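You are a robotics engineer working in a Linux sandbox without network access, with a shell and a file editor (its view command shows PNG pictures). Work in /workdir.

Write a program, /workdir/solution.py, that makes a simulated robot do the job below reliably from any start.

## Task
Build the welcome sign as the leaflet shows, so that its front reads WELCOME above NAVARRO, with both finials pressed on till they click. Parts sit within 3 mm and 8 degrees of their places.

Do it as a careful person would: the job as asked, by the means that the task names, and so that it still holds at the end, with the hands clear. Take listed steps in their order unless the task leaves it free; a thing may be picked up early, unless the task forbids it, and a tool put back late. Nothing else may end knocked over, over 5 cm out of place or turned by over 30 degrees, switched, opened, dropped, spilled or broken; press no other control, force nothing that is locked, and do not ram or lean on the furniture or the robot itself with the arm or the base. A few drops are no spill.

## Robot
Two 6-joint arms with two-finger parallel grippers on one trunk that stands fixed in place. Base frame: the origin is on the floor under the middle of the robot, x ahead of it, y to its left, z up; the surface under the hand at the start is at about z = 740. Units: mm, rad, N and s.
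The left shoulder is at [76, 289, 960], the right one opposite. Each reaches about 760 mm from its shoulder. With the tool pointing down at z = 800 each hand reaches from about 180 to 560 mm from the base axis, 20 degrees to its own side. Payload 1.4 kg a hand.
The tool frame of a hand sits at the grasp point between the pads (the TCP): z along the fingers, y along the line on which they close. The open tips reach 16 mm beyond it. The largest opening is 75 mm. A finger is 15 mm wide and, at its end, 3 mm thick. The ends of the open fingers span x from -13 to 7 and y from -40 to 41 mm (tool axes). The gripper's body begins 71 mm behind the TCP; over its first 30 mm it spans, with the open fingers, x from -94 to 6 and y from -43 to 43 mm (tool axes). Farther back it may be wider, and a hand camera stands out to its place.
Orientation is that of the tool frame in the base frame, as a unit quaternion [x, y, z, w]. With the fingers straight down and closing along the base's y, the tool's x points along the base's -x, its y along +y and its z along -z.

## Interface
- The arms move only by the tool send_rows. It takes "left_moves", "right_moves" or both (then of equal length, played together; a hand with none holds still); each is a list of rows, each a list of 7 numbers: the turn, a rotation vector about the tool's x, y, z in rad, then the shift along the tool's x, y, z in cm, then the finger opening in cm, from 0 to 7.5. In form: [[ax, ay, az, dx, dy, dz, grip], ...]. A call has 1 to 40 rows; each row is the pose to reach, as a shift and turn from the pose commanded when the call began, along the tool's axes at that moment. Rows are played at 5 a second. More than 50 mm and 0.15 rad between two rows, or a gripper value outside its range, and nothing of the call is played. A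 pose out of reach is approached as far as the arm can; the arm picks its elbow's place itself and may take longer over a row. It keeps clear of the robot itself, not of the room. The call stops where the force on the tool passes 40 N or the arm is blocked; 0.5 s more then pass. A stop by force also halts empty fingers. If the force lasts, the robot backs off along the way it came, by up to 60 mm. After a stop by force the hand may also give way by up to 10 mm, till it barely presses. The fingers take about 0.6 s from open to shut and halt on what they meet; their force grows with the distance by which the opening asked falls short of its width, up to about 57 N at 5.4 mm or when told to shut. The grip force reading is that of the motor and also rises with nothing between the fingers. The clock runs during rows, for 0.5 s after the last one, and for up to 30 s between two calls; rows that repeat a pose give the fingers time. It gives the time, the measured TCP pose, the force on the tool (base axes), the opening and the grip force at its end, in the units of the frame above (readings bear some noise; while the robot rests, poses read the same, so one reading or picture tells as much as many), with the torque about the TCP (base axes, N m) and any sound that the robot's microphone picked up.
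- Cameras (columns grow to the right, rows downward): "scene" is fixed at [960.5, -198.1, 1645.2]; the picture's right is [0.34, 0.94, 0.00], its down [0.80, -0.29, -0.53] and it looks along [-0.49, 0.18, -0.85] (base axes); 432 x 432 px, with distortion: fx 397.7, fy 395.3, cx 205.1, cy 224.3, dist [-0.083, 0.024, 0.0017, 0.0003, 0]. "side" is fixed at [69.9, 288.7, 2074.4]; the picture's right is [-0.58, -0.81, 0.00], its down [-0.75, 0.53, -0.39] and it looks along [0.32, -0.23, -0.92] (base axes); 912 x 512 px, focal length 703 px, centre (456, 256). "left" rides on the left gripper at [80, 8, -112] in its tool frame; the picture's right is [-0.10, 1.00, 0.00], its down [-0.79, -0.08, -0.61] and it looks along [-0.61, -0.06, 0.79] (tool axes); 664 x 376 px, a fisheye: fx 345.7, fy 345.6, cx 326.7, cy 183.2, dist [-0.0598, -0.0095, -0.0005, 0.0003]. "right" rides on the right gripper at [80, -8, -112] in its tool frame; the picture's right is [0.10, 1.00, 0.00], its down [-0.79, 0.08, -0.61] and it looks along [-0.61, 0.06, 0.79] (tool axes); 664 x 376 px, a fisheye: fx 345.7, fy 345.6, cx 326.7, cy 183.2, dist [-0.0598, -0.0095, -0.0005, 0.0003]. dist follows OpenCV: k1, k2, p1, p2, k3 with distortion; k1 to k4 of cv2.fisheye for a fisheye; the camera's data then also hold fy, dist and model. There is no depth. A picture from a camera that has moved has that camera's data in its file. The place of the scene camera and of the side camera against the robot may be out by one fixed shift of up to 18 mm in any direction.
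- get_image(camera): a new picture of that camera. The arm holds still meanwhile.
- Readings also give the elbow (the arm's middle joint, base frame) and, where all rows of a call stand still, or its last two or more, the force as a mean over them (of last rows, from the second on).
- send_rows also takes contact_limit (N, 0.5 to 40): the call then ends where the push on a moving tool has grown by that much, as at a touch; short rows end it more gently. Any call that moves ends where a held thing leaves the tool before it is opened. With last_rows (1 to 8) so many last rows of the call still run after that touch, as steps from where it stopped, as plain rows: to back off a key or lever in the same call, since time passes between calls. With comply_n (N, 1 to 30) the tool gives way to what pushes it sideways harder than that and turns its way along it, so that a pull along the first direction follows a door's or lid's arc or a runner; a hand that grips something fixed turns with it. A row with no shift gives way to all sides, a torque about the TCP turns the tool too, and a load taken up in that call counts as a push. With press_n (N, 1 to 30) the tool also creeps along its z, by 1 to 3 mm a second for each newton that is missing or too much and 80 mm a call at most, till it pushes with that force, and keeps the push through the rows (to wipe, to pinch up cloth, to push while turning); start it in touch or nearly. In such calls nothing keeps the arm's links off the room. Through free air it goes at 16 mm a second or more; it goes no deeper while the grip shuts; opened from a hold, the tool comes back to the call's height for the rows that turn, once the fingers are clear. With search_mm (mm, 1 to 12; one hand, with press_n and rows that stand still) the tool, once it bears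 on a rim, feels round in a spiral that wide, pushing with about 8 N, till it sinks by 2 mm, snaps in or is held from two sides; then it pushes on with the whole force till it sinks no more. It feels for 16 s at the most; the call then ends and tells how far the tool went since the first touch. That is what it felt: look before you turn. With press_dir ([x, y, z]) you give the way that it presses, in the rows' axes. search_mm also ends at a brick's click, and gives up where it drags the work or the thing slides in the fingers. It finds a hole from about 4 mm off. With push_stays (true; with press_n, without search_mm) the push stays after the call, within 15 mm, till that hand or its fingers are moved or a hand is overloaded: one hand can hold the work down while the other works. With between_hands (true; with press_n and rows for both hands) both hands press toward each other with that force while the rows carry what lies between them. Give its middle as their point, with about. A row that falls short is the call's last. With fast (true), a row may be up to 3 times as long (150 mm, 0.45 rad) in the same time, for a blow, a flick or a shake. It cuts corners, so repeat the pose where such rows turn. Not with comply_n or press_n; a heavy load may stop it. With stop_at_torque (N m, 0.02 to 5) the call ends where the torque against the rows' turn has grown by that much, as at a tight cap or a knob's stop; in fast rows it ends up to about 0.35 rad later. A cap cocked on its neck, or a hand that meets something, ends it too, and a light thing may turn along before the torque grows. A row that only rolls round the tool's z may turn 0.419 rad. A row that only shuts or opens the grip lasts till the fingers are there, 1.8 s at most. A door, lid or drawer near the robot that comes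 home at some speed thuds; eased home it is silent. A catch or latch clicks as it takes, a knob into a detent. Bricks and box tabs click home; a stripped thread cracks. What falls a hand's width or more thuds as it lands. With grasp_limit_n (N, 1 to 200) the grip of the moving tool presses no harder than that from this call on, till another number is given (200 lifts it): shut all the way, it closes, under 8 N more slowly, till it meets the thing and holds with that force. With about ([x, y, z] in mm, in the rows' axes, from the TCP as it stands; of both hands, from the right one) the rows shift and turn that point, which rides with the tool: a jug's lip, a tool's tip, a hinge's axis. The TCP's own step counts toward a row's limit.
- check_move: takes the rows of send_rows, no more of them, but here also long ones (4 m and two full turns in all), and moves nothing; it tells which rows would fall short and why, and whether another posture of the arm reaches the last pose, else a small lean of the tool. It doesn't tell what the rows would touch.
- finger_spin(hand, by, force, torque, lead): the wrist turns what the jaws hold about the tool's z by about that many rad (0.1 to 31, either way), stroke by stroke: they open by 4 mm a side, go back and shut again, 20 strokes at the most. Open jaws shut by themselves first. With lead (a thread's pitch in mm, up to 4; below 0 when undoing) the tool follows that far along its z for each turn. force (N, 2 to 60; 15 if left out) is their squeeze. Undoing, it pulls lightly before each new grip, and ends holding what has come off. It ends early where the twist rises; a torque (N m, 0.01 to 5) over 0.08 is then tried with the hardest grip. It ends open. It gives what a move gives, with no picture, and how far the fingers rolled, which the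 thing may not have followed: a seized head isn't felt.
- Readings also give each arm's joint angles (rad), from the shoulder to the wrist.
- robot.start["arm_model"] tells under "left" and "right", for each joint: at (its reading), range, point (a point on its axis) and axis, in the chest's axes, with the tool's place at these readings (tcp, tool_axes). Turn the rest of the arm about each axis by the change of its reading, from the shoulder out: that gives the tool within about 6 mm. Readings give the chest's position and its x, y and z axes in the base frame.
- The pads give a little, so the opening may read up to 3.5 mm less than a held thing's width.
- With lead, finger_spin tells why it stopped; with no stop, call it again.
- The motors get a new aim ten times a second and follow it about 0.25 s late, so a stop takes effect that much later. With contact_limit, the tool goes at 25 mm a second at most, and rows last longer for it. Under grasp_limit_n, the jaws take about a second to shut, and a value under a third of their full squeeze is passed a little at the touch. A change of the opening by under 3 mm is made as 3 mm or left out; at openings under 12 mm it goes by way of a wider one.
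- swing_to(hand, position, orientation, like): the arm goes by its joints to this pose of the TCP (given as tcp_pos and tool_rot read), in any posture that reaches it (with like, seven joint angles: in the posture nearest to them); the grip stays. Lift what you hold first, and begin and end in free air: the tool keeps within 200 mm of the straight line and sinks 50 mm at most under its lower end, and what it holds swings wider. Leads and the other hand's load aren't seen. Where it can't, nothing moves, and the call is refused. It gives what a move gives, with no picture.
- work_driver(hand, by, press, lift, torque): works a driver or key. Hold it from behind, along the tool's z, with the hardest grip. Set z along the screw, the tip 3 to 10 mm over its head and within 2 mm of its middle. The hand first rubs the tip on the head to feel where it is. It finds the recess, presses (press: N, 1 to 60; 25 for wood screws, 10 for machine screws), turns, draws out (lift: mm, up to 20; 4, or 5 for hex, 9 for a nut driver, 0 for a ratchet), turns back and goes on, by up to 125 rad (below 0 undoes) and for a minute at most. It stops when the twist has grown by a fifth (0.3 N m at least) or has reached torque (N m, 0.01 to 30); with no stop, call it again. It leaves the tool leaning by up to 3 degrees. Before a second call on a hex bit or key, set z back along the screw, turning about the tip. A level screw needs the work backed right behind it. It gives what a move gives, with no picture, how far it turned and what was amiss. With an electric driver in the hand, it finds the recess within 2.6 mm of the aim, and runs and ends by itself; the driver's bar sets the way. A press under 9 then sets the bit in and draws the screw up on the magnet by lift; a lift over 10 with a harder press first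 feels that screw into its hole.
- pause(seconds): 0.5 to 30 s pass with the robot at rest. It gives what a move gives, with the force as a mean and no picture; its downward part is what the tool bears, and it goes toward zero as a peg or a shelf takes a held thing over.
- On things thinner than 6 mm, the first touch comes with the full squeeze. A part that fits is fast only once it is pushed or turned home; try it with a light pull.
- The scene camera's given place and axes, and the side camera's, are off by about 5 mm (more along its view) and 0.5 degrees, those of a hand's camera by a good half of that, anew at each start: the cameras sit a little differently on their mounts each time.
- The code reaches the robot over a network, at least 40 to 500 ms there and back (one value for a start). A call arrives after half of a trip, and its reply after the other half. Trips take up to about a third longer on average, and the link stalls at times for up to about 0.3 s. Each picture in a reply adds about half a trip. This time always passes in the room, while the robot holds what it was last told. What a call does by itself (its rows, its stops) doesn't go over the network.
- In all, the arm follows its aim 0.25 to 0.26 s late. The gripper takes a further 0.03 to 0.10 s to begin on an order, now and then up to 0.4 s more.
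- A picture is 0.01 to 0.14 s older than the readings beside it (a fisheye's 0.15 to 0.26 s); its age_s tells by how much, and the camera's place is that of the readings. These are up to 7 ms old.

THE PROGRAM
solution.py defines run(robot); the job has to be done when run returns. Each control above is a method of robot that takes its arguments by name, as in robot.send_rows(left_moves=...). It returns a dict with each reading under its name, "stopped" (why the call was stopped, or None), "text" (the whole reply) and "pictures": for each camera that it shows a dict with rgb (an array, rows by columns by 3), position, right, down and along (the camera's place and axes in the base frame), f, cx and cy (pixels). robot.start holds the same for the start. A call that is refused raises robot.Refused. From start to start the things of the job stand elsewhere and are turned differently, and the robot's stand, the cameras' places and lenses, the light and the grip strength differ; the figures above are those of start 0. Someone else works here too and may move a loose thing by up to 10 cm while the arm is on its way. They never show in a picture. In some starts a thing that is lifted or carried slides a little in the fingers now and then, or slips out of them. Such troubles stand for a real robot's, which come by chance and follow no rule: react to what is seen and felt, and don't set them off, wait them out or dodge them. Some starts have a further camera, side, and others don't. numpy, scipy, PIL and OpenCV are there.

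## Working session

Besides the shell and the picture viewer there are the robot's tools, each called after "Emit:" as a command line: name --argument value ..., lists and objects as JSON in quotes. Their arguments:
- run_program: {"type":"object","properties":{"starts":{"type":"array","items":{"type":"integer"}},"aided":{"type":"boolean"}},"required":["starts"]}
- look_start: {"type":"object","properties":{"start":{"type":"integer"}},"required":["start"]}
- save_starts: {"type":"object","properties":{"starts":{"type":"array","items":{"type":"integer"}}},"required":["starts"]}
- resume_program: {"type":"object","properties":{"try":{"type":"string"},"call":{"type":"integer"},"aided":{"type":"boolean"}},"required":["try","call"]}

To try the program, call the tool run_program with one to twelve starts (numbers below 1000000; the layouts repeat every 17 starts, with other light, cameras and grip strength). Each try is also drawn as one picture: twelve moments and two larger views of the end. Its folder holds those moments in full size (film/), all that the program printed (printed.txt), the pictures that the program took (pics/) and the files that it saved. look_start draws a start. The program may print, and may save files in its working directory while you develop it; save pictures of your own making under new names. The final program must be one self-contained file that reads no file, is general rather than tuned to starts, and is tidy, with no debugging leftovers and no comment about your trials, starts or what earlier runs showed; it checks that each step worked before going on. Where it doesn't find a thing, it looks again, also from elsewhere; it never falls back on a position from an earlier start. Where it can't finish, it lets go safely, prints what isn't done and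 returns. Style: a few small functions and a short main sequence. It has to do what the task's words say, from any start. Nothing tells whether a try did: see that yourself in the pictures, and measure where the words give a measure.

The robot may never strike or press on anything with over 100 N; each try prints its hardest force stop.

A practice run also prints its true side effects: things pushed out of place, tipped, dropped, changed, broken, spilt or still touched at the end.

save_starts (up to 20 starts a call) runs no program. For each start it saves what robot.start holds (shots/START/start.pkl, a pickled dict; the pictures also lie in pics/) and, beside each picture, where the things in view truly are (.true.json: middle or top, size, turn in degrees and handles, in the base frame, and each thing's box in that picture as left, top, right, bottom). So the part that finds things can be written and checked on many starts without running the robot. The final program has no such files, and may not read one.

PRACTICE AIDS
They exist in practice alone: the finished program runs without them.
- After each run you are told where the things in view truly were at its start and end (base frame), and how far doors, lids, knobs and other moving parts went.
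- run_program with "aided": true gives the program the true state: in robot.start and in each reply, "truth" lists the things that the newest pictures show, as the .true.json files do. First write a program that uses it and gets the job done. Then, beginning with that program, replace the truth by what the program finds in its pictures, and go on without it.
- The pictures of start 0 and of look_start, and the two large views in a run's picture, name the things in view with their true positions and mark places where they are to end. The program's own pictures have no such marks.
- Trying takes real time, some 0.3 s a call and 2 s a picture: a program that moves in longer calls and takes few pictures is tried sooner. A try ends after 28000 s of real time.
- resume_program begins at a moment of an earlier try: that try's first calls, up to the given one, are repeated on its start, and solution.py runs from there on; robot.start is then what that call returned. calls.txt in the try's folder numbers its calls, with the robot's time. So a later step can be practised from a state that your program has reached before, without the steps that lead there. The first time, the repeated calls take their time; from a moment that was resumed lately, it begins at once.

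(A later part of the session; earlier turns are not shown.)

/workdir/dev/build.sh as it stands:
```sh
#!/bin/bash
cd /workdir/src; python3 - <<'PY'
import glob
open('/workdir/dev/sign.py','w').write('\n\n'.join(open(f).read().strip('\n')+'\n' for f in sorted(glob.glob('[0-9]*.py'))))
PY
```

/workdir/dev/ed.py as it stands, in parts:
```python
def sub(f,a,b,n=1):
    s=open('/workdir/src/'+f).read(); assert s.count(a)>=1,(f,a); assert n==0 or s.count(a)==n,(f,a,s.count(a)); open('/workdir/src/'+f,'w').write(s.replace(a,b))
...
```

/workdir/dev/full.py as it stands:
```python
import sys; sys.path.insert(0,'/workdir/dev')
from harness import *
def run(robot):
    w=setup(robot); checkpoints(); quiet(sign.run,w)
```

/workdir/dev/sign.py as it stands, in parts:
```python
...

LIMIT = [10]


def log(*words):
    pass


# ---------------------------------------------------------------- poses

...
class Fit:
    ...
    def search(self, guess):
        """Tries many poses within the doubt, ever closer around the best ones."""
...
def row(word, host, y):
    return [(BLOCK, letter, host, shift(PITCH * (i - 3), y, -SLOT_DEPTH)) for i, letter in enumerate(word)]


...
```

```bash
cd /workdir && cat src/50_scene.py src/60_plan.py
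```

```text
# ---------------------------------------------------------------- the scene

ROWS = "NAVARRO", "WELCOME"


@functools.lru_cache(maxsize=None)
def hand_points(opening):
    """Points on the fingers and the gripper's body, in the tool frame."""
    z, back, thick = np.array(FINGER[::-1]).T
    rings = [(x, side * (opening / 2 + y), at) for at in (16, 8, 0, -8, -16, -26, -38, -50, -62)
             for x in np.linspace(min(np.interp(at, z, back), -11), 6.5, 4)
             for y in (0, np.interp(at, z, thick)) for side in (-1, 1)]
    return np.vstack([rings, skin(np.array([-44, 0, -110]), np.array([53, 50, 41]), 18)])


CAMERA_POINTS = skin(np.array([0, 2, -9]), np.array([20, 19, 16]), 12)


def on_map(chart, points):
    """A map's values under the points."""
    return chart[np.clip(np.int32((points[..., 1] - MAP_Y[0]) / CELL), 0, len(MAP_Y) - 1),
                 np.clip(np.int32((points[..., 0] - MAP_X[0]) / CELL), 0, len(MAP_X) - 1)]


def depth_in(mask):
    """How far each place lies inside the mask, in mm; below 0 outside it."""
    inside, outside = (cv2.distanceTransform(np.uint8(m), cv2.DIST_L2, 5) for m in (mask, ~mask))
    return np.clip(inside - outside, -200, 200) * CELL


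class Scene:
    """The arms, the table and the parts on it."""

    def __init__(self, arms, base):
        self.arms, self.base = arms, Part(BASE, base)
        self.parts, self.last_seen, self.tried = [self.base], None, []
        self.from_edge = self.from_leaflet = self.area = None

    def chart(self, views):
        """Maps the table's top, and the leaflet that stands on it."""
        green = cv2.morphologyEx(np.uint8(column_map(views, GREEN, [0]) > 0.5), cv2.MORPH_OPEN, np.ones((5, 5)))
        outline = max(cv2.findContours(green, cv2.RETR_EXTERNAL, cv2.CHAIN_APPROX_SIMPLE)[0], key=cv2.contourArea)
        table = cv2.fillConvexPoly(np.zeros_like(green), cv2.convexHull(outline), 1) > 0
        paper = table & (green == 0) & (cv2.blur(column_map(views, WHITE, [0]), (31, 31)) > 0.33)
        self.from_edge = depth_in(table)
        self.from_leaflet = -depth_in((green == 0) & (depth_in(depth_in(paper) > 35) > -52))
        reach = np.min([from_point((60, 300 * arm_side)) for arm_side in (-1, 1)], axis=0)
        self.area = np.float32((self.from_edge > 14) & (self.from_leaflet > 12) & (reach < 800) & (np.abs(MAP_Y) < 620)[:, None])

    def nearer_arm(self, point):
        return self.arms[int(point[1] < 0)]

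    def all(self, shape):
        return [part for part in self.parts if part.shape is shape]

    def others(self, *parts):
        return [part for part in self.parts if part not in parts]

    def incomplete(self):
        return [shape.name for shape in STOCK if shape is not HOLDER and lacking(self.parts, shape)]

    def name_letters(self):
        """Shares out the sign's letters among the blocks so that their scores agree best."""
        blocks, letters = self.all(BLOCK), "".join(ROWS)
        scores = [[block.scores[list(GLYPHS).index(letter)] for letter in letters] for block in blocks]
        for block, letter in zip(*linear_sum_assignment(np.reshape(scores, (-1, len(letters))), maximize=True)):
            blocks[block].letter = letters[letter]

    def forget(self, part):
        log("lost", part, part.pose)
        self.last_seen = part.middle
        for other in self.parts:
            if other.host is part:
                other.put(other.pose)
        self.parts.remove(part)

    def review(self, view):
        """Forgets the loose parts that are gone from their places."""
        for part in self.others(self.base):
            if not part.host and cover(view, part, self.others(part)) < 0.3:
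                self.forget(part)

    def room(self, points, ignore=()):
        """How far the nearest of the points is from the table, the leaflet and the parts."""
        height = points[:, 2] - TABLE
        room = height.min()
        if self.from_leaflet is not None:
            room = min(room, (on_map(self.from_leaflet, points) + 0.25 * height).min())
        low, high = points.min(0) - 30, points.max(0) + 30
        for part in self.others(*ignore):
            reach = np.linalg.norm(part.shape.solids[0].half) + 40
            if (low - reach < part.middle).all() and (part.middle < high + reach).all():
                room = min(room, distances(points, part).min())
        return room

    def room_for_hand(self, arm, tool, opening, ignore=()):
        points = np.vstack([hand_points(round(opening)), apply(arm.mount, CAMERA_POINTS)])
        if arm.held:
            points, ignore = np.vstack([points, apply(arm.held.local, arm.held.shape.points)]), (*ignore, arm.held)
        return self.room(apply(tool, points), ignore)


def way_over(arm, goal, height):
    """Joint angles, row by row, that take the tool up to a height, across, and down to the goal."""
    stops = [arm.goal, *(shift(z=max(height - M[2, 3], 0)) @ M for M in (arm.goal, goal)), goal]
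    corners = np.array([arm.joints(stop) for stop in stops])
    lengths = [max(np.linalg.norm(a[:3, 3] - b[:3, 3]) / pace, np.abs(qa - qb).max() / 7) + 1e-3
               for a, b, qa, qb, pace in zip(stops, stops[1:], corners, corners[1:], (25, 42, 25))]
    along = eased(int(1.5 * sum(lengths)) + 1) * sum(lengths)
    return np.array([np.interp(along, np.cumsum([0] + lengths), joint) for joint in corners.T]).T


def travel(scene, arm, goal):
    """Takes the hand to a pose by the lowest way that clears everything, with the other hand at rest."""
    for other in scene.arms:
        if other is not arm and goal is not arm.rest and other.goal is not other.rest:
            travel(scene, other, other.rest)
    opening = arm.opening if arm.held else max(arm.opening, arm.grip)
    ends = [(M[:3, 3], scene.room_for_hand(arm, M, opening) - 3) for M in (arm.goal, goal)]
    best = (-np.inf, None)
    for height in np.arange(min(arm.goal[2, 3], goal[2, 3]), 1060, 25):
        angles = way_over(arm, goal, height)
        tools = [arm.tool_at(q) for q in np.vstack([angles, (angles[1:] + angles[:-1]) / 2])]
        spare = min(scene.room_for_hand(arm, tool, opening)
                    - min(20, *(room + 0.4 * np.linalg.norm(tool[:3, 3] - end) for end, room in ends)) for tool in tools)
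        spare = min(spare, 3 * (arm.from_robot(angles).min() - min(arm.from_robot(angles[[0, -1]]).min() - 1, 8)))
        best = max(best, (spare, angles), key=lambda option: option[0])
        if spare >= 0:
            break
    arm.goal = goal
    arm.play([*best[1], best[1][-1]])


def bearing(arm, point):
    """The direction of a point from the arm's shoulder, in degrees."""
    return np.degrees(np.arctan2(point[1] - 300 * arm.side, point[0] - 60))


def outlook(scene, arm, point, swerve, height):
    """A tool pose from which the camera looks down on a point as steeply as it can, or None."""
    yaw = bearing(arm, point) + swerve
    for outward, rise, lean in itertools.product((0, 30, 60, 100), (0, 35, 70), range(-22, 45, 4)):
        near, far = (looking_at(arm, point + [outward, 0, 0], yaw, lean, distance) for distance in (0, 1))
        goal = near + (far - near) * (height + rise - near[2, 3]) / (far - near)[2, 3]
        if arm.leeway(goal) > 5 and scene.room_for_hand(arm, goal, OPEN) > 20:
            return goal


def look_at(scene, arm, points, swerves=(0,), height=HIGH - 20):
    """Views of these points on the table, each from these sides, with the fingers wide open."""
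    views, arm.grip = [], OPEN
    for point, swerve in itertools.product(points, swerves):
        goal = outlook(scene, arm, np.array([*point[:2], TABLE + 10]), swerve, height)
        if goal is not None:
            travel(scene, arm, goal)
            views.append(arm.look())
    return views


def look_everywhere(scene, scatter):
    grid = np.array([(350, -190, 0), (350, -50, 0), (330, 130, 0), (210, 110, 0), (210, -50, 0), (210, -190, 0), (20, -120, 0)])
    return [view for arm in scene.arms for view in look_at(
        scene, arm, apply(scene.base.pose, (grid + DICE.uniform(-scatter, scatter, grid.shape)) * [-arm.side, 1, 0]),
        [DICE.uniform(-scatter, scatter) / 2])]


def look_around(scene, point):
    return look_at(scene, scene.nearer_arm(point), point + np.array([(0, 0, 0), (-50, 80, 0), (70, 0, 0), (-50, -80, 0)]))


def locate_base(scene, views):
    others = scene.others(scene.base)
    for view in best_views(views, BASE, scene.base.pose)[:3]:
        fit = Fit([view], BASE, scene.base.pose, (5, 5, 2, 0.4, 0.4, 2), others)
        fit = fit if fit.good(0.65, 120) else find_base(view, (5, 5, 2, 0.4, 0.4, 2), others)
        if fit and fit.good(0.65, 120):
            return scene.base.put(level(fit.pose, TABLE + 26))


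def look_into(scene, spot):
    """Looks closely at a place where a part seems to be: standing or fallen, on the table or on the base."""
    log("stray", spot)
    views = look_at(scene, scene.nearer_arm(spot), [spot], (-25, 0, 25), TABLE + 110)
    on_base = distances(plane(shift(z=TABLE + 13), MAP_X, MAP_Y), scene.base) < 0
    for floor, area in ((0, ~on_base), (26, on_base)):
        if (area & (from_point(spot) < 60)).any():
            find_parts(views, scene.parts, scene.area * area * (from_point(spot) < 200), STANDING + FALLEN, floor)


def survey(scene):
    """Looks for the parts whose places are not known, until all are found."""
    for attempt in range(5):
        if not scene.incomplete():
            break
        near = attempt == 0 and scene.last_seen is not None
        views = look_around(scene, scene.last_seen) if near else look_everywhere(scene, 15 * attempt)
        if scene.area is None:
            scene.chart(views)
        locate_base(scene, views)
        for view in views:
            scene.review(view)
        area = scene.area.copy()
        find_parts(views, scene.parts, area, STANDING)
        for _ in range(6):
            spot = stray(views, scene.parts, area)
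            if spot is not None:
                look_into(scene, spot)
                area[from_point(spot) < 45] = 0
    if scene.incomplete():
        raise Stuck("could not find every " + " and ".join(scene.incomplete()))
    scene.name_letters()
# ---------------------------------------------------------------- choosing an arm, a hold and a way

PAD = np.array([-3.0, 0.0, 9.0])


class Hold:
    """A way to grip a part: where the pads meet it, from which side, and how wide it is there.

    Only a hold that is final suits the part's place in the sign.
    """

    def __init__(self, pad, yaw, lean, width, cost, final=False, roll=0.0):
        self.grip = aim(pad, yaw, lean) @ turn(z=roll) @ shift(*-PAD)
        self.width, self.opening, self.cost, self.final = width, width + 16, cost, final


def holds_around(centre, reach, yaw, width, cost):
    """Holds from all round a closing axis, with the pads drawn toward the hand."""
    return [Hold(np.array(centre) - aim(centre, yaw, lean)[:3, 2] * reach, yaw, lean, width, cost) for lean in range(-165, 181, 15)]


def slot_pinch(y, lean):
    """The hold on what lies between two slots, with a fingertip's corner as deep in each as it goes."""
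    slope = np.tan(np.radians(lean))
    depth = SLOT[1] / (slope + 1 / slope)
    corner = np.array([0, y - SLOT[1] / 2 + depth * slope, -depth])
    return Hold(corner + aim(corner, 90, lean)[:3, :3] @ (PAD - [6.5, 0, 16]), 90, lean, 2 * PITCH - SLOT[0], abs(lean - 30) / 10, True)


HOLDS = {
    BLOCK: [Hold((0, 0, 40), 90, lean, 32, abs(lean - 25) / 10 + 12 * (lean > 35), True) for lean in range(15, 46, 5)]
    + [hold for yaw in (0, 90, 180, 270) for hold in holds_around((0, 0, 23), (10, 6, 18), yaw, 32 if yaw % 180 else 16, 2)],
    POST: [Hold((0, 0, 58), 90, lean, 24, abs(lean - 19) / 4 + 25 * (lean > 25), True) for lean in range(15, 36, 5)]
    + holds_around((0, 0, 58), (4, 4, 10), 90, 24, 2)
    + [Hold((0, 0, 103), yaw, lean, 10, 3) for yaw in range(0, 90, 15) for lean in range(10, 80, 10)],
    FINIAL: [Hold((0, 0, BALL_Z), 90, lean, 2 * BALL, abs(lean - 20) / 5, True) for lean in range(10, 36, 5)]
    + [Hold((0, 0, BALL_Z), 90, lean, 2 * BALL, 2 + abs(roll) / 15, roll=roll) for lean in range(-135, 136, 10) for roll in (-30, 0, 30)],
    RAIL: [slot_pinch(0, lean) for lean in range(25, 46, 5)] + [Hold((0, 0, -8), 0, lean, 32, 3) for lean in range(-10, 41, 10)],
    BASE: [slot_pinch(-ROW_Y, lean) for lean in range(25, 51, 5)]}


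def hover_over(shape, where, tool):
    """The pose short of a grip from which the camera sees the part, with the fingers clear above it."""
    back = tool @ shift(z=-15)
    tips = apply(back, [(6.5, 0, 16), (-11, 0, 16)])[:, 2].min()
    return shift(z=max(apply(where, shape.points)[:, 2].max() + 14 - tips, 15)) @ back


def free_places(scene, part, keep_clear=()):
    """Poses on the table where the part would rest with room around it."""
    shape, rail = part.shape, part.shape is RAIL
    free = np.uint8((scene.from_edge > (8 if rail else 25)) & (scene.from_leaflet > 20))
    for other in [*scene.others(part), *keep_clear]:
        outline = (apply(other.pose, other.shape.points)[:, :2] - [MAP_X[0], MAP_Y[0]]) / CELL
        cv2.fillConvexPoly(free, cv2.convexHull(np.int32(outline.round())), 0)
    room = depth_in(free > 0)
    facings = [np.eye(4)] + ([FORWARD, BACKWARD] if tilt(part.pose) > 45 else [])
    spine = np.c_[np.linspace(-160, 160, 17) * rail, np.zeros((17, 2))]
    x, y, yaw = DICE.uniform((230, -480, -np.pi), (620, 480, np.pi), (40000 if rail else 8000, 3)).T
    if rail:  # there is mostly a strip of room in front of the base
        x[::10], y[::10], _ = apply(scene.base.pose, DICE.uniform((-120, -220, 0), (120, -80, 0), (4000, 3))).T
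        yaw[::10] = np.radians(DICE.normal(heading(scene.base.pose), 5, 4000))
    along = np.stack([x[:, None] + spine[:, 0] * np.cos(yaw)[:, None], y[:, None] + spine[:, 0] * np.sin(yaw)[:, None]], -1)
    roomy = np.flatnonzero(on_map(room, along).min(1) > (27 if rail else 42 if len(facings) == 1 else 70))
    return [shift(x[i], y[i], TABLE) @ turn(z=np.degrees(yaw[i])) @ resting(shape, facings[i % len(facings)])
            for i in roomy[:2000 // len(shape.turns)]]


class Route:
    """The cheapest chain of grips that takes a part to its target, by way of places on the table.

    Without a target, any of the places will do. arm, hold, start and end tell the first move.
    """

    def __init__(self, scene, part, target=None, places=(), tolls=0.0):
        self.scene, self.part, self.aimed = scene, part, target is not None
        self.poses = np.array([part.pose, *places] + [target] * self.aimed)[:, None] @ part.shape.turns
        self.options = list(itertools.product(scene.arms, HOLDS[part.shape]))
        self.tolls = np.zeros(len(self.poses))
        self.tolls[1:1 + len(places)] = tolls
        self.costs = np.stack([self.reach_costs(arm, hold) for arm, hold in self.options], -1)
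        self.total, checked = np.inf, set()
        while len(checked) < 1000:
            total, chain = self.cheapest()
            if total == np.inf:
                return
            if checked.issuperset(chain):
                self.total, self.arrives = total, len(chain) == 2
                self.arm, self.hold = self.options[chain[0][2]]
                self.start, self.end = (self.poses[entry[:2]] for entry in chain[:2])
                return
            for entry in set(chain) - checked:
                checked.add(entry)
                self.costs[entry] += self.room_cost(*entry)
            self.costs[tuple(zip(*checked))] -= 0.03  # in time, what is known to work wins over what might

    def __bool__(self):
        return bool(self.total < np.inf)

    def reach_costs(self, arm, hold):
        """What this arm and hold cost at each pose, going by the joints and the table alone."""
        tools = self.poses @ hold.grip
        costs = np.full(tools.shape[:2], np.inf, np.float32)
        usable = (tools[..., 2, 2] < -0.2) & ((tools @ arm.mount)[..., 2, 3] > TABLE + 16)
        if self.aimed:  # the sign's ends are too far off for the other hand to work at
            usable[-1] &= hold.final and (self.part.shape in (BLOCK, RAIL, BASE) or arm is self.scene.nearer_arm(self.poses[-1, 0, :3, 3]))
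        leeway = arm.leeway(tools[usable])
        cost = hold.cost + 3 * self.scene.tried.count((arm, hold))
        costs[usable] = np.where(leeway > 1, cost + 5 * ramp(leeway, 22, 1) ** 2, np.inf)
        return costs

    def room_cost(self, place, variant, option):
        (arm, hold), where = self.options[option], self.poses[place, variant]
        tool = where @ hold.grip
        hover = hover_over(self.part.shape, where, tool)
        if self.aimed and place == len(self.poses) - 1:
            clear = self.scene.room_for_hand(arm, tool, hold.width, [self.part, self.scene.base, *self.scene.all(RAIL)]) > -3
            return 0 if clear and arm.leeway(np.array([tool, shift(z=20) @ tool])).min() > 8 else np.inf
        room = min(self.scene.room_for_hand(arm, blend(tool, hover, t), hold.opening, [self.part]) for t in (0, 0.5, 1))
        return 6 * ramp(room, 12, 2) if room > 2 and arm.leeway(hover) > -3 else np.inf

    def cheapest(self):
        """The cost of the cheapest way, and the (place, variant, option) of each pick and each put on it."""
        costs = self.costs.min(1)
        totals, trail, chains = np.r_[0, np.full(len(costs) - 1, np.inf)], [], []
        for _ in range(4 if self.aimed and len(costs) > 2 else 1):
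            picks = totals[:, None] + costs
            puts = picks.min(0) + costs + 15 + self.tolls[:, None]
            trail.append((picks.argmin(0), puts.argmin(1)))
            totals = np.r_[np.inf, puts.min(1)[1:]]
            place, chain = len(costs) - 1 if self.aimed else totals.argmin(), []
            total = totals[place]
            for sources, options in trail[::-1]:
                option = options[place]
                chain = [(p, self.costs[p, :, option].argmin(), option) for p in (sources[option], place)] + chain
                place = sources[option]
            chains.append((total, chain))
        return min(chains, key=lambda found: found[0])


def route_to(scene, parts, target):
    """The first of these parts that can go straight to the target with ease, else the cheapest way of any."""
    for part in parts:
        route = Route(scene, part, target)
        if route.total < 36:
            return route
    routes = []
    for part in parts:
        places = free_places(scene, part)
        routes.append(Route(scene, part, target, places, [np.linalg.norm(p[:2, 3] - part.middle[:2]) / 200 for p in places]))
    return min(routes, key=lambda route: route.total)


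def route_aside(scene, part, keep_clear):
    """The way to a handy free place that is clear of these parts."""
    places = free_places(scene, part, keep_clear)
    handy = np.array([350, 0] if part.shape is RAIL else [420, np.sign(part.middle[1]) * 330])
    tolls = [np.linalg.norm(p[:2, 3] - handy) / 40 + np.abs(np.cos(np.radians(heading(p)))) * 4 for p in places]
    return Route(scene, part, None, places, tolls)


def place_for_held(scene, arm):
    """The nearest free place where the hand can set its part down as it is held."""
    part = arm.held
    places = (np.array(free_places(scene, part))[:, None] @ part.shape.turns).reshape(-1, 4, 4)
    tools = places @ inv(part.local)
    far = np.linalg.norm(places[:, :2, 3] - part.middle[:2], axis=1) + 200 * ramp(arm.leeway(tools), 25, 3)
    for i in np.argsort(far)[:300]:
        if arm.leeway(tools[i]) > 3 and scene.room(apply(tools[i], hand_points(round(arm.opening + 14))), [part]) > 3:
            return places[i]
    raise Trouble(f"there is no place to put the {part} down")


def base_move(scene):
    """Where to draw the base so that both hands reach all of it, and the poses it passes; None if it lies well."""
    start, best = scene.base.pose, (np.inf, None)
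    fixed = scene.all(HOLDER) + scene.all(POST)
    goals = [shift(x, y, TABLE + 26) @ turn(z=yaw) for x in range(440, 530, 20) for y in range(-60, 101, 20) for yaw in (-100, -90, -80)]
    for goal in [start] + goals:
        cost = max(goal[0, 3] - 450, 0) * 1.5 + abs(goal[1, 3]) * 0.4 + abs(heading(goal) + 90) + 55 * (goal is not start)
        if cost < best[0] and on_map(scene.from_edge, apply(goal, BASE.points)).min() > 20:
            passed = [Part(BASE, blend(start, goal, share)) for share in np.linspace(0.1, 1, 8)] if goal is not start else []
            cost += sum(1000 if part in fixed else 25 for part in in_the_way(scene, passed))
            best = min(best, (cost, passed), key=lambda option: option[0])
    return best[1]


def in_the_way(scene, passed):
    return [part for part in scene.others(scene.base) if any(
        distances(apply(part.pose, part.shape.points), ghost).min() < min(7, distances(apply(part.pose, part.shape.points), scene.base).min() - 1)
        for ghost in passed)]
```

```bash
cd /workdir && cat src/70_moves.py src/80_main.py dev/harness.py dev/ed.py
```

```text
# ---------------------------------------------------------------- taking and leaving parts

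DOWN = np.array([0.0, 0.0, -1.0])


def sight(scene, view, part, doubt, shape=None, axes=np.eye(3), guesses=(), sure=0.78):
    """Corrects a part's pose from a view; False if the view does not show it there.

    Unless the fit is sure, the further guesses are tried too, and one that is clearly better is taken.
    """
    shape = shape or part.shape
    others = [other for other in scene.others(part) if not (other.shape is POST and shape is not part.shape)]
    near, far = (Fit([view], shape, part.pose, np.multiply(doubt, times), others, axes) for times in (1, 2.5))
    best = far if far.share > near.share + 0.07 else near
    if not best.good(sure, 18):
        fits = (Fit([view], shape, guess, np.multiply(doubt, 2), others, axes) for guess in guesses)
        better = [fit for fit in fits if fit.good(max(best.share + 0.1, 0.68), 18) and fit.met > 1.1 * best.met]
        best = max(better, key=lambda fit: fit.met, default=best)
    log("   sight", part, step_of(inv(part.pose) @ best.pose), best.share, best.count)
    if best.good(0.5, 18):
        part.put(best.pose, part.host)
    return best.good(0.5, 18)


def slots_off(part):
    """The poses of a part with slots that differ from the known one by whole slots, and so look much like it."""
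    return [part.pose @ shift(PITCH * i) for i in (-3, -2, -1, 1, 2, 3) if part.shape.holes]


def sight_held(scene, arm, view):
    """Corrects the held part's pose in the hand, where it may have slid or turned."""
    slides = [view.tool @ shift(*PAD) @ turn(y=angle) @ shift(*[0, 0, slide] - PAD) @ arm.held.local
              for angle in (0, 12, -12, 24, -24, 36, -36) for slide in (0, 8)]
    if not sight(scene, view, arm.held, (2, 0.5, 2, 0.6, 2.5, 0.6), None, view.tool[:3, :3], slides[1:], 0.64):
        raise Trouble(f"the {arm.held} is not seen in the hand")


def sight_host(scene, view, host, shape=None):
    """Corrects the pose of the sign, going by its base or by the rail on it."""
    base, local = scene.base, host.local
    base.put(level(base.pose, TABLE + 26))
    if not sight(scene, view, host, (3, 3, 2, 0.4, 0.4, 1), shape, guesses=slots_off(host)):
        raise Trouble(f"the {host} is not where it was")
    if host is not base:
        base.put(host.pose @ inv(local))
        host.local = local


def find_again(scene, view, part):
    """Makes sure of a part, and of a block's letter, from close by."""
    if part is scene.base or part.host:
        return sight_host(scene, view, part.host or part)
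    before, doubt = part.middle, (4, 4, 2, 0.5, 0.5, 2 if part.shape is RAIL else 7)
    if not sight(scene, view, part, doubt, guesses=slots_off(part), sure=0.85) or np.linalg.norm(part.middle - before) > 14:
        scene.forget(part)
        raise Trouble(f"the {part} is not where it was")
    if part.shape is BLOCK:
        letter, scores = part.letter, np.array([letter_scores(view, part.pose @ flip, scene.others(part)) for flip in FLIPS])
        if scores.max() > max(scores[0].max(), 0) + 0.2:
            scene.forget(part)
            raise Trouble(f"the {part} is the other way round")
        part.scores = part.scores + scores[0]
        scene.name_letters()
        if part.letter != letter:
            raise Trouble(f"the {letter} reads {part.letter} from close by")
    scene.review(view)


def take(scene, arm, part, hold, start):
    """Grips the part where it stands; start is its pose as the hold counts it."""
    log("take", part, arm.name, start, "lean", 180 - tilt(start @ hold.grip), "final", hold.final)
    part.put(start, part.host)
    scene.tried.append((arm, hold))
    arm.grip = hold.opening
    travel(scene, arm, hover_over(part.shape, part.pose, part.pose @ hold.grip))
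    arm.settle(arm.goal)
    find_again(scene, arm.look(), part)
    grip = part.pose @ hold.grip
    if np.linalg.norm(grip[:3, 3] - (start @ hold.grip)[:3, 3]) > 16 or scene.room_for_hand(arm, grip, hold.opening, [part]) < -2:
        raise Trouble(f"the {part} has to be taken another way")
    pinch = part.shape in (BASE, RAIL)
    arm.feel((shift(z=10) @ grip, NO_FORCE, row_count(arm.goal, grip, 20)), (grip, DOWN * 2 * pinch, 3), calm=5 + 3 * pinch, shake=0.5)
    log("   at grip", step_of(inv(arm.pose) @ grip))
    arm.set_grip(0)
    log("   gripped", arm.opening, step_of(inv(arm.pose) @ grip))
    if abs(arm.opening + 1 - hold.width) > 2.5:
        raise Trouble(f"the fingers closed to {arm.opening:.0f} mm on the {part}")
    part.put(arm.pose @ nudge(step_of(inv(arm.pose) @ grip) * [1, 0, 1, 0, 1, 0]) @ inv(hold.grip), arm)
    arm.held = part


def pick_up(scene, route):
    take(scene, route.arm, route.part, route.hold, route.start)
    route.arm.move(shift(z=30) @ route.arm.goal, 12)
    sight_held(scene, route.arm, route.arm.look())


def let_go(arm, spare, host=None):
    """Takes the strain out of the arm, opens the fingers by a little and draws them off upward."""
    part = arm.held
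    arm.feel((arm.pose, NO_FORCE, 2), shake=0.4, calm=3)
    part.put(part.pose, host)
    arm.held = None
    arm.set_grip(arm.opening + spare)
    arm.move(shift(z=hover_over(part.shape, part.pose, arm.goal)[2, 3] - arm.goal[2, 3] + 8) @ arm.goal, 10)


def put_down(scene, arm, where):
    """Sets the held part on the table."""
    part = arm.held
    travel(scene, arm, shift(z=25) @ where @ inv(part.local))
    sight_held(scene, arm, arm.look())
    arm.settle(shift(z=8) @ where @ inv(part.local))
    goal = where @ inv(part.local)
    for _ in range(3):
        arm.feel((goal, 2.5 * DOWN, 5), shake=0.5, calm=5)
        sunk = goal[2, 3] - arm.pose[2, 3]
        log("   sunk", sunk)
        if sunk < 2:
            break
        goal = shift(z=-sunk) @ goal
    let_go(arm, 14)
    part.put(shift(z=where[2, 3] - part.pose[2, 3]) @ part.pose)


def relocate(scene, route):
    pick_up(scene, route)
    log("   to", route.end)
    put_down(scene, route.arm, route.end)


def draw_base(scene, route):
    """Slides the base over the table."""
    arm = route.arm
    take(scene, arm, scene.base, route.hold, route.start)
    goal = route.end @ inv(scene.base.local)
    pull = 4 * unit(goal[:3, 3] - arm.goal[:3, 3]) + DOWN
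    arm.feel((arm.goal, pull, 3), (goal, pull, row_count(arm.goal, goal, 12)), shake=0, calm=1)
    let_go(arm, 16)
    locate_base(scene, look_at(scene, arm, [scene.base.middle]))


# ---------------------------------------------------------------- seating parts in the sign

def line_up(scene, arm, host, offset, shape=None):
    """Brings the held part to a pose against its host, going by the camera."""
    part = arm.held
    travel(scene, arm, shift(z=10) @ host.pose @ offset @ inv(part.local))
    for attempt in range(4):
        view = arm.look()
        sight_held(scene, arm, view)
        sight_host(scene, view, host, shape)
        miss = step_of(inv(host.pose @ offset) @ part.pose)
        log("   miss", miss)
        if attempt and np.linalg.norm(miss[:3] * [1, 1, 0.8]) < 2.5:
            return
        arm.settle(host.pose @ offset @ inv(part.local))


def short_of(part, seat):
    """How far a part stands above its seat; of the rail, each of the two ends."""
    ends = np.array([(-POST_X, 0, 0), (POST_X, 0, 0)]) * (part.shape is RAIL)
    return apply(inv(seat) @ part.pose, ends)[:, 2]


def slide_in(scene, arm, host, local):
    """Sets a corner of a block or post into its hole, slides it to the hole's corner, rights it and pushes it home."""
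    part = arm.held
    half, depth, pitch, roll = ((16, 8), SLOT_DEPTH, 12, 5) if part.shape is BLOCK else ((7.8, 7.8), TENON, 10, 10)
    corner = np.array([half[0], -half[1], 0])

    def tipped(x, y, z, share=1.0):
        return local @ shift(*corner + [x, y, z + depth]) @ turn(x=pitch * share, y=roll * share) @ shift(*-corner)

    def step(offset, push, rows):
        return host.pose @ offset @ inv(part.local), host.pose[:3, :3] @ push, rows

    line_up(scene, arm, host, tipped(-2.5, 4, 5))
    lever = apply(part.pose, corner) - arm.pose[:3, 3]
    arm.feel(step(tipped(-2.5, 4, -2), (0, 0, -1.5), 4), step(tipped(0.4, 3, -2.5), (1.2, 0, -1.5), 5),
             step(tipped(0.4, -0.4, -3.5), (1, -1.5, -2), 6), step(tipped(0.3, -0.3, -7, 0), (0.5, -0.7, -2.5), 9),
             step(local, (0, 0, -4), 5), lever=lever, calm=6)


PECKS = np.vstack([np.zeros((1, 2)), 1.9 * circle(6)[1][[0, 3, 1, 4, 2, 5], :2], 3.6 * circle(9)[1][:, :2]])


def lower_over(scene, arm, host, local):
    """Sets the rail or a finial onto the pins. An end that rests on its pin is lifted and tried a little aside."""
    part, rail = arm.held, arm.held.shape is RAIL
    top, ends, resting_ends = PIN_END + (22 if rail else 2), np.zeros((2, 2)), np.ones(2, bool)

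    def step(offset, push, rows):
        return host.pose @ local @ offset @ inv(part.local), push * DOWN, rows

    line_up(scene, arm, host, local @ shift(z=top + 7), BASE_WITH_POSTS if rail else RAIL_WITH_PINS)
    for x, y in PECKS:
        ends[:, 0], ends[resting_ends, 1] = x if resting_ends.all() else ends[0, 0], y
        aside = shift(*ends.mean(0)) @ turn(z=np.degrees((ends[1, 1] - ends[0, 1]) / (2 * POST_X)))
        arm.feel(step(shift(z=top + 5) @ aside, 0, 4), step(shift(z=top - 9) @ aside, 0.5, 9), calm=3)
        resting_ends = short_of(part, host.pose @ local) > top - 4
        log("   peck", ends.ravel(), short_of(part, host.pose @ local))
        if not resting_ends.any():
            return arm.feel(step(shift(z=0 if rail else 2), 3, 14 if rail else 3), calm=5)


SEATING = {  # the way in, how far the part may stop short, and how far the fingers have room to open
    BLOCK: (slide_in, 3, 5.5), POST: (slide_in, 3, 12), RAIL: (lower_over, 4, 14), FINIAL: (lower_over, 6.5, 10)}


def seat(scene, arm, host, local, turned):
    """Puts the held part, turned that way, into its place in the sign, lets go and checks that it sits there."""
    part = arm.held
    way_in, short, spare = SEATING[part.shape]
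    for attempt in range(4):
        way_in(scene, arm, host, local @ shift(*DICE.normal(size=2) * 0.5 * attempt) @ turned)
        log("   seated?", step_of(inv(host.pose @ local @ turned) @ part.pose))
        if short_of(part, host.pose @ local).mean() < short:
            part.put(host.pose @ local @ turned, arm)
            let_go(arm, spare, host)
            part.local = local
            return check_seat(scene, arm.look(), part, 5) if part.shape is not FINIAL else None
        arm.move(shift(z=25) @ arm.pose, 10)
    raise Trouble(f"the {part} does not go into its place")


def check_seat(scene, view, part, allowed):
    """Raises Trouble, and counts the part as loose, unless the view shows it in its place within so many mm."""
    local = part.local
    sight_host(scene, view, part.host)
    if not sight(scene, view, part, (1.5, 1.5, 2, 2, 2, 2)):
        scene.forget(part)
        raise Trouble(f"the {part} is not in its place")
    miss = step_of(inv(local) @ part.local)
    log("   sits", part, miss)
    if abs(miss[2]) > allowed or np.abs(miss[3:5]).max() > 7:
        part.put(part.pose)
        raise Trouble(f"the {part} does not sit right")
    part.local = local


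def press_home(scene, finial):
    """Grips a finial on its pin with the nearer arm, which is the stiffer, and presses ever harder till it clicks."""
    arm, rail, local = scene.nearer_arm(finial.middle), finial.host, finial.local
    start = shift(*finial.pose[:3, 3]) @ turn(z=bearing(arm, finial.middle) - 90)
    holds = [Hold((0, 0, BALL_Z + 2), 90, lean, 2 * BALL, 0) for lean in range(8, 41, 3)]
    take(scene, arm, finial, next((hold for hold in holds if arm.leeway(start @ hold.grip) > 8), holds[-1]), start)
    grip, arm.heard, arm.held = arm.pose, "", None
    finial.put(rail.pose @ local, rail)
    for force in (12, 20, 26, 31, 35, 39):
        arm.feel((grip, force * DOWN, 4), shake=0.4, calm=3)
        log("   pressed", force, (arm.pose - grip)[:3, 3], arm.reply[arm.name + "_ft_force"], arm.heard)
        finial.clicked = "snap" in arm.heard or "click" in arm.heard
        if finial.clicked:
            break
    arm.feel((grip, NO_FORCE, 6), shake=0.4, calm=3)
    open_and_rise(arm)
    if not finial.clicked:
        raise Trouble("the finial did not click")


def open_and_rise(arm):
    if arm.grip == 0:
        arm.set_grip(min(arm.opening + 14, OPEN))
    arm.move(shift(z=45) @ arm.goal, 12)
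# ---------------------------------------------------------------- the job

def row(word, host, y):
    return [(BLOCK, letter, host, shift(PITCH * (i - 3), y, -SLOT_DEPTH)) for i, letter in enumerate(word)]


STEPS = (  # in the leaflet's order: the part, its letter, what it goes into, and where
    row(ROWS[0], BASE, -ROW_Y) + [(POST, "", BASE, shift(x, ROW_Y, -TENON)) for x in (POST_X, -POST_X)]
    + [(RAIL, "", BASE, shift(0, ROW_Y, SHOULDER - TENON + 22))] + [(FINIAL, "", RAIL, shift(x)) for x in (-POST_X, POST_X)]
    + row(ROWS[1], RAIL, 0))


def steps_left(scene):
    return [(shape, letter, host, local) for shape, letter, host, local in STEPS if not any(
        part.host and part.host.shape is host and np.linalg.norm(part.local[:3, 3] - local[:3, 3]) < 10 for part in scene.all(shape))]


def bring_base_near(scene):
    """Takes one step toward having the base within easy reach; True once it is."""
    passed = base_move(scene)
    for part in in_the_way(scene, passed):
        route = route_aside(scene, part, passed)
        if route:
            return relocate(scene, route)
    route = Route(scene, scene.base, passed[-1].pose) if passed and not in_the_way(scene, passed) else None
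    if route:
        draw_base(scene, route)
    return True


def advance(scene):
    """Makes the next move of the assembly; True once none is left."""
    for finial in scene.all(FINIAL):
        if finial.host and not finial.clicked:
            return press_home(scene, finial)
    if not steps_left(scene):
        inspect(scene)
        return True
    shape, letter, host, local = steps_left(scene)[0]
    host = scene.all(host)[0]
    loose = sorted((part for part in scene.all(shape) if part.letter == letter and not part.host), key=lambda part: -part.middle[1])
    route = route_to(scene, loose, host.pose @ local)
    if not route:
        return make_room(scene, loose[0])
    if not route.arrives:
        return relocate(scene, route)
    pick_up(scene, route)
    seat(scene, route.arm, host, local, inv(host.pose @ local) @ route.end)


def make_room(scene, part):
    """Moves a neighbour away from a part that no hand can take; if that cannot be, the part is looked for anew."""
    loose = [other for other in scene.others(part, scene.base) if not other.host and other.shape is not HOLDER]
    gaps = {other: distances(apply(part.pose, part.shape.points), other).min() for other in loose}
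    for other in sorted((other for other in loose if gaps[other] < 60), key=gaps.get):
        route = route_aside(scene, other, [Part(BASE, level(part.pose, TABLE))])
        if route:
            return relocate(scene, route)
    scene.forget(part)
    raise Trouble(f"no hand can bring the {part} to its place")


def inspect(scene):
    """Looks at both rows from the front, and raises Trouble unless each letter stands in its slot and reads right."""
    for host, y in ((scene.base, -ROW_Y), (scene.all(RAIL)[0], 0)):
        middle = apply(host.pose, [0, y, 15])
        arm = scene.nearer_arm(middle)
        goals = [looking_at(arm, middle, heading(scene.base.pose) + 90, lean, 230) for lean in range(25, 50, 5)]
        arm.grip = OPEN
        travel(scene, arm, next((goal for goal in goals if arm.leeway(goal) > 5), goals[-1]))
        view = arm.look()
        for block in (block for block in scene.all(BLOCK) if block.host is host):
            check_seat(scene, view, block, 3)
            scores = letter_scores(view, block.pose, scene.others(block))
            log("   reads", block, list(GLYPHS)[scores.argmax()], scores.max())
            if scores[list(GLYPHS).index(block.letter)] < scores.max() - 0.2:
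                raise Stuck(f"the {block} does not read right")


def recover(scene):
    """Frees the hands after a step that went wrong. A part that is still gripped is set down on the table."""
    for arm in scene.arms:
        if arm.held is scene.base:
            arm.held = scene.base.put(scene.base.pose)
        if arm.held:
            arm.move(shift(z=30) @ arm.goal, 12)
            if arm.opening > 6:
                put_down(scene, arm, place_for_held(scene, arm))
            else:
                arm.held = scene.forget(arm.held)
        if arm.grip == 0 or scene.room_for_hand(arm, arm.goal, arm.opening) < 10:
            open_and_rise(arm)


def persist(scene, task):
    """Repeats a task until it tells that it is done."""
    troubles, shaken = 0, False
    while troubles < LIMIT[0]:
        try:
            if shaken:
                recover(scene)
                locate_base(scene, look_at(scene, scene.nearer_arm(scene.base.middle), [scene.base.middle]))
            shaken = False
            survey(scene)
            if task(scene):
                return
            scene.tried.clear()
        except Trouble as trouble:
            troubles, shaken = troubles + 1, True
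            log("TROUBLE", trouble)
    raise Stuck("too many steps went wrong")


def clear_away(scene):
    """Empties both hands and takes them away from the sign."""
    for _ in range(3):
        with contextlib.suppress(Trouble):
            recover(scene)
            for arm in scene.arms:
                travel(scene, arm, arm.rest)
            return


def run(robot):
    arms = [Arm(robot, "left", 1), Arm(robot, "right", -1)]
    try:
        scene = Scene(arms, calibrate(arms))
    except Trouble as trouble:
        return print(f"The sign is not begun: {trouble}.")
    try:
        persist(scene, bring_base_near)
        persist(scene, advance)
        print("The sign is built.")
    except Stuck as reason:
        left = [f"{shape.name} {letter}".strip() for shape, letter, _, _ in steps_left(scene)]
        print(f"The sign is not done: {reason}. Still to be put in: {', '.join(left) or 'nothing'}.")
    clear_away(scene)
"development wrapper: logging, call counting, saved views"
import sys; sys.path.insert(0,'/workdir/dev')
from dbg import *
import os
class Wrap:
    def __init__(s,robot,n=0): s._r=robot; s.start=robot.start; s.Refused=robot.Refused; s.n=n; s.t=0; s.truth=robot.start.get('truth')
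    def __getstate__(s): return {'n':s.n}
    def __getattr__(s,name):
        if name.startswith('_'): raise AttributeError(name)
        def f(**kw):
            s.n+=1
            try: r=getattr(s._r,name)(**kw)
            except s.Refused as e: print(f'[{s.n}] REFUSED',name,e); raise
            s.t=r.get('t',s.t); s.truth=r.get('truth',s.truth)
            extra={k:v for k,v in r.items() if k not in KNOWN and 'allow a turn' not in k and 'mean force' not in k}
            extra={k:v for k,v in extra.items() if not k.startswith('stop')}
            if r['stopped'] or extra: print(f'[{s.n}] {name} stopped={str(r["stopped"])[:110]} {str(extra)[:170]}')
            return r
        return f
KNOWN={'stopped','text','t','pictures','taken','truth','chest position','chest axes'}|{h+k for h in('left','right') for k in ('_tcp_pos','_tool_rot','_ft_force','_wrist_torque','_gripper_width','_finger_force','_joint angles','_elbow')}
W=None
def fmt(w):
    if isinstance(w,np.ndarray) and w.shape==(4,4): return f'{w[:3,3].round(1)}/{heading(w):.1f}/{tilt(w):.1f}'
    if isinstance(w,(float,np.floating)): return f'{w:.2f}'
    return str(w)
def log(*w): print(f'[{W.n} {W.t:.0f}s]',*map(fmt,w),flush=True)
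def setup(robot,n=0):
    global W
    W=Wrap(robot,n); sign.log=log
    old=Arm.look; os.makedirs('views',exist_ok=True)
    def look(arm):
        v=old(arm); v.n=W.n
        pickle.dump(dict(camera=v.camera,table=arm.table,mount=arm.mount,opening=arm.opening,name=arm.name,read=v.read),open(f'views/{W.n:03d}.pkl','wb')); return v
    Arm.look=look
    return W
def save(name,obj): pickle.dump((W.n,obj),open(f'{name}.pkl','wb')); log('saved',name)
def restore(path,robot):
    n,obj=pickle.load(open(path,'rb')); w=setup(robot,n); return w,obj
import traceback
def checkpoints():
    "saves the scene before each task step as sNNN.pkl (NNN = call number)"
    for name in ('advance','bring_base_near'):
        def wrap(f,name=name):
            def g(scene):
                pickle.dump((W.n,scene),open(f's{W.n:04d}.pkl','wb')); log('==',name,len(steps_left(scene)))
                if len(steps_left(scene))<=STOP[0]: raise Stuck('stop for dev')
                return f(scene)
            return g
        setattr(sign,name,wrap(getattr(sign,name)))
STOP=[-1]
def resumed(robot,run,n):
    w,scene=restore(f'/workdir/runs/{run}/s{n:04d}.pkl',robot)
    for a in scene.arms: a.robot=w; a.strain=getattr(a,'strain',0); a.heard=''
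    scene.tried=[]
    for p in scene.parts: p.clicked=getattr(p,'clicked',False)
    checkpoints(); return w,scene
def quiet(f,*a):
    "prints to a file only; the last lines go to the reply"
    import contextlib
    with open('log.txt','w',buffering=1) as out, contextlib.redirect_stdout(out):
        try: f(*a)
        except Stuck as e: print('STUCK',e)
        except Exception: traceback.print_exc(file=out)
    L=open('log.txt').read().splitlines()
    print('\n'.join(l[:150] for l in [l for l in L[:-2] if 'TROUBLE' in l or 'not done' in l][-8:]+L[-2:]))
def sub(f,a,b,n=1):
    s=open('/workdir/src/'+f).read(); assert s.count(a)>=1,(f,a); assert n==0 or s.count(a)==n,(f,a,s.count(a)); open('/workdir/src/'+f,'w').write(s.replace(a,b))
def between(f,a,b,new):
    s=open('/workdir/src/'+f).read(); i=s.index(a); j=s.index(b,i) if b else len(s); open('/workdir/src/'+f,'w').write(s[:i]+new+s[j:])
```

```bash
cd /workdir && cat > dev/final.py <<'EOF'
"writes dev/final_solution.py: sign.py without its development logging"
import re, ast
s = open('/workdir/dev/sign.py').read()
s = s.replace('def log(*words):\n    pass\n\n\n', '')
s = ''.join(l for l in s.splitlines(True) if not re.match(r'\s*log\(', l))
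assert not re.search(r'(?<![.\w])log\(', s)
ast.parse(s)
open('/workdir/dev/final_solution.py', 'w').write(s)
EOF
python3 - <<'EOF'
import sys; sys.path.insert(0,'/workdir/dev')
from ed import *
sub('10_geometry.py','LIMIT = [10]\n\n\n','')
sub('80_main.py','while troubles < LIMIT[0]:','while troubles < PATIENCE:')
sub('80_main.py','def row(word, host, y):','PATIENCE = 20  # so many steps may go wrong before the job is given up\n\n\ndef row(word, host, y):')
EOF
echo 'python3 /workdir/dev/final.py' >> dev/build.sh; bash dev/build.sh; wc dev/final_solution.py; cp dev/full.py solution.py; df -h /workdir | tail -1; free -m
```

```text
 1793 10993 85694 dev/final_solution.py
/dev/vda        252G  2.5G   79G   4% /
               total        used        free      shared  buff/cache   available
Mem:            3984         348        3647          13         210        3636
Swap:              0           0           0
```

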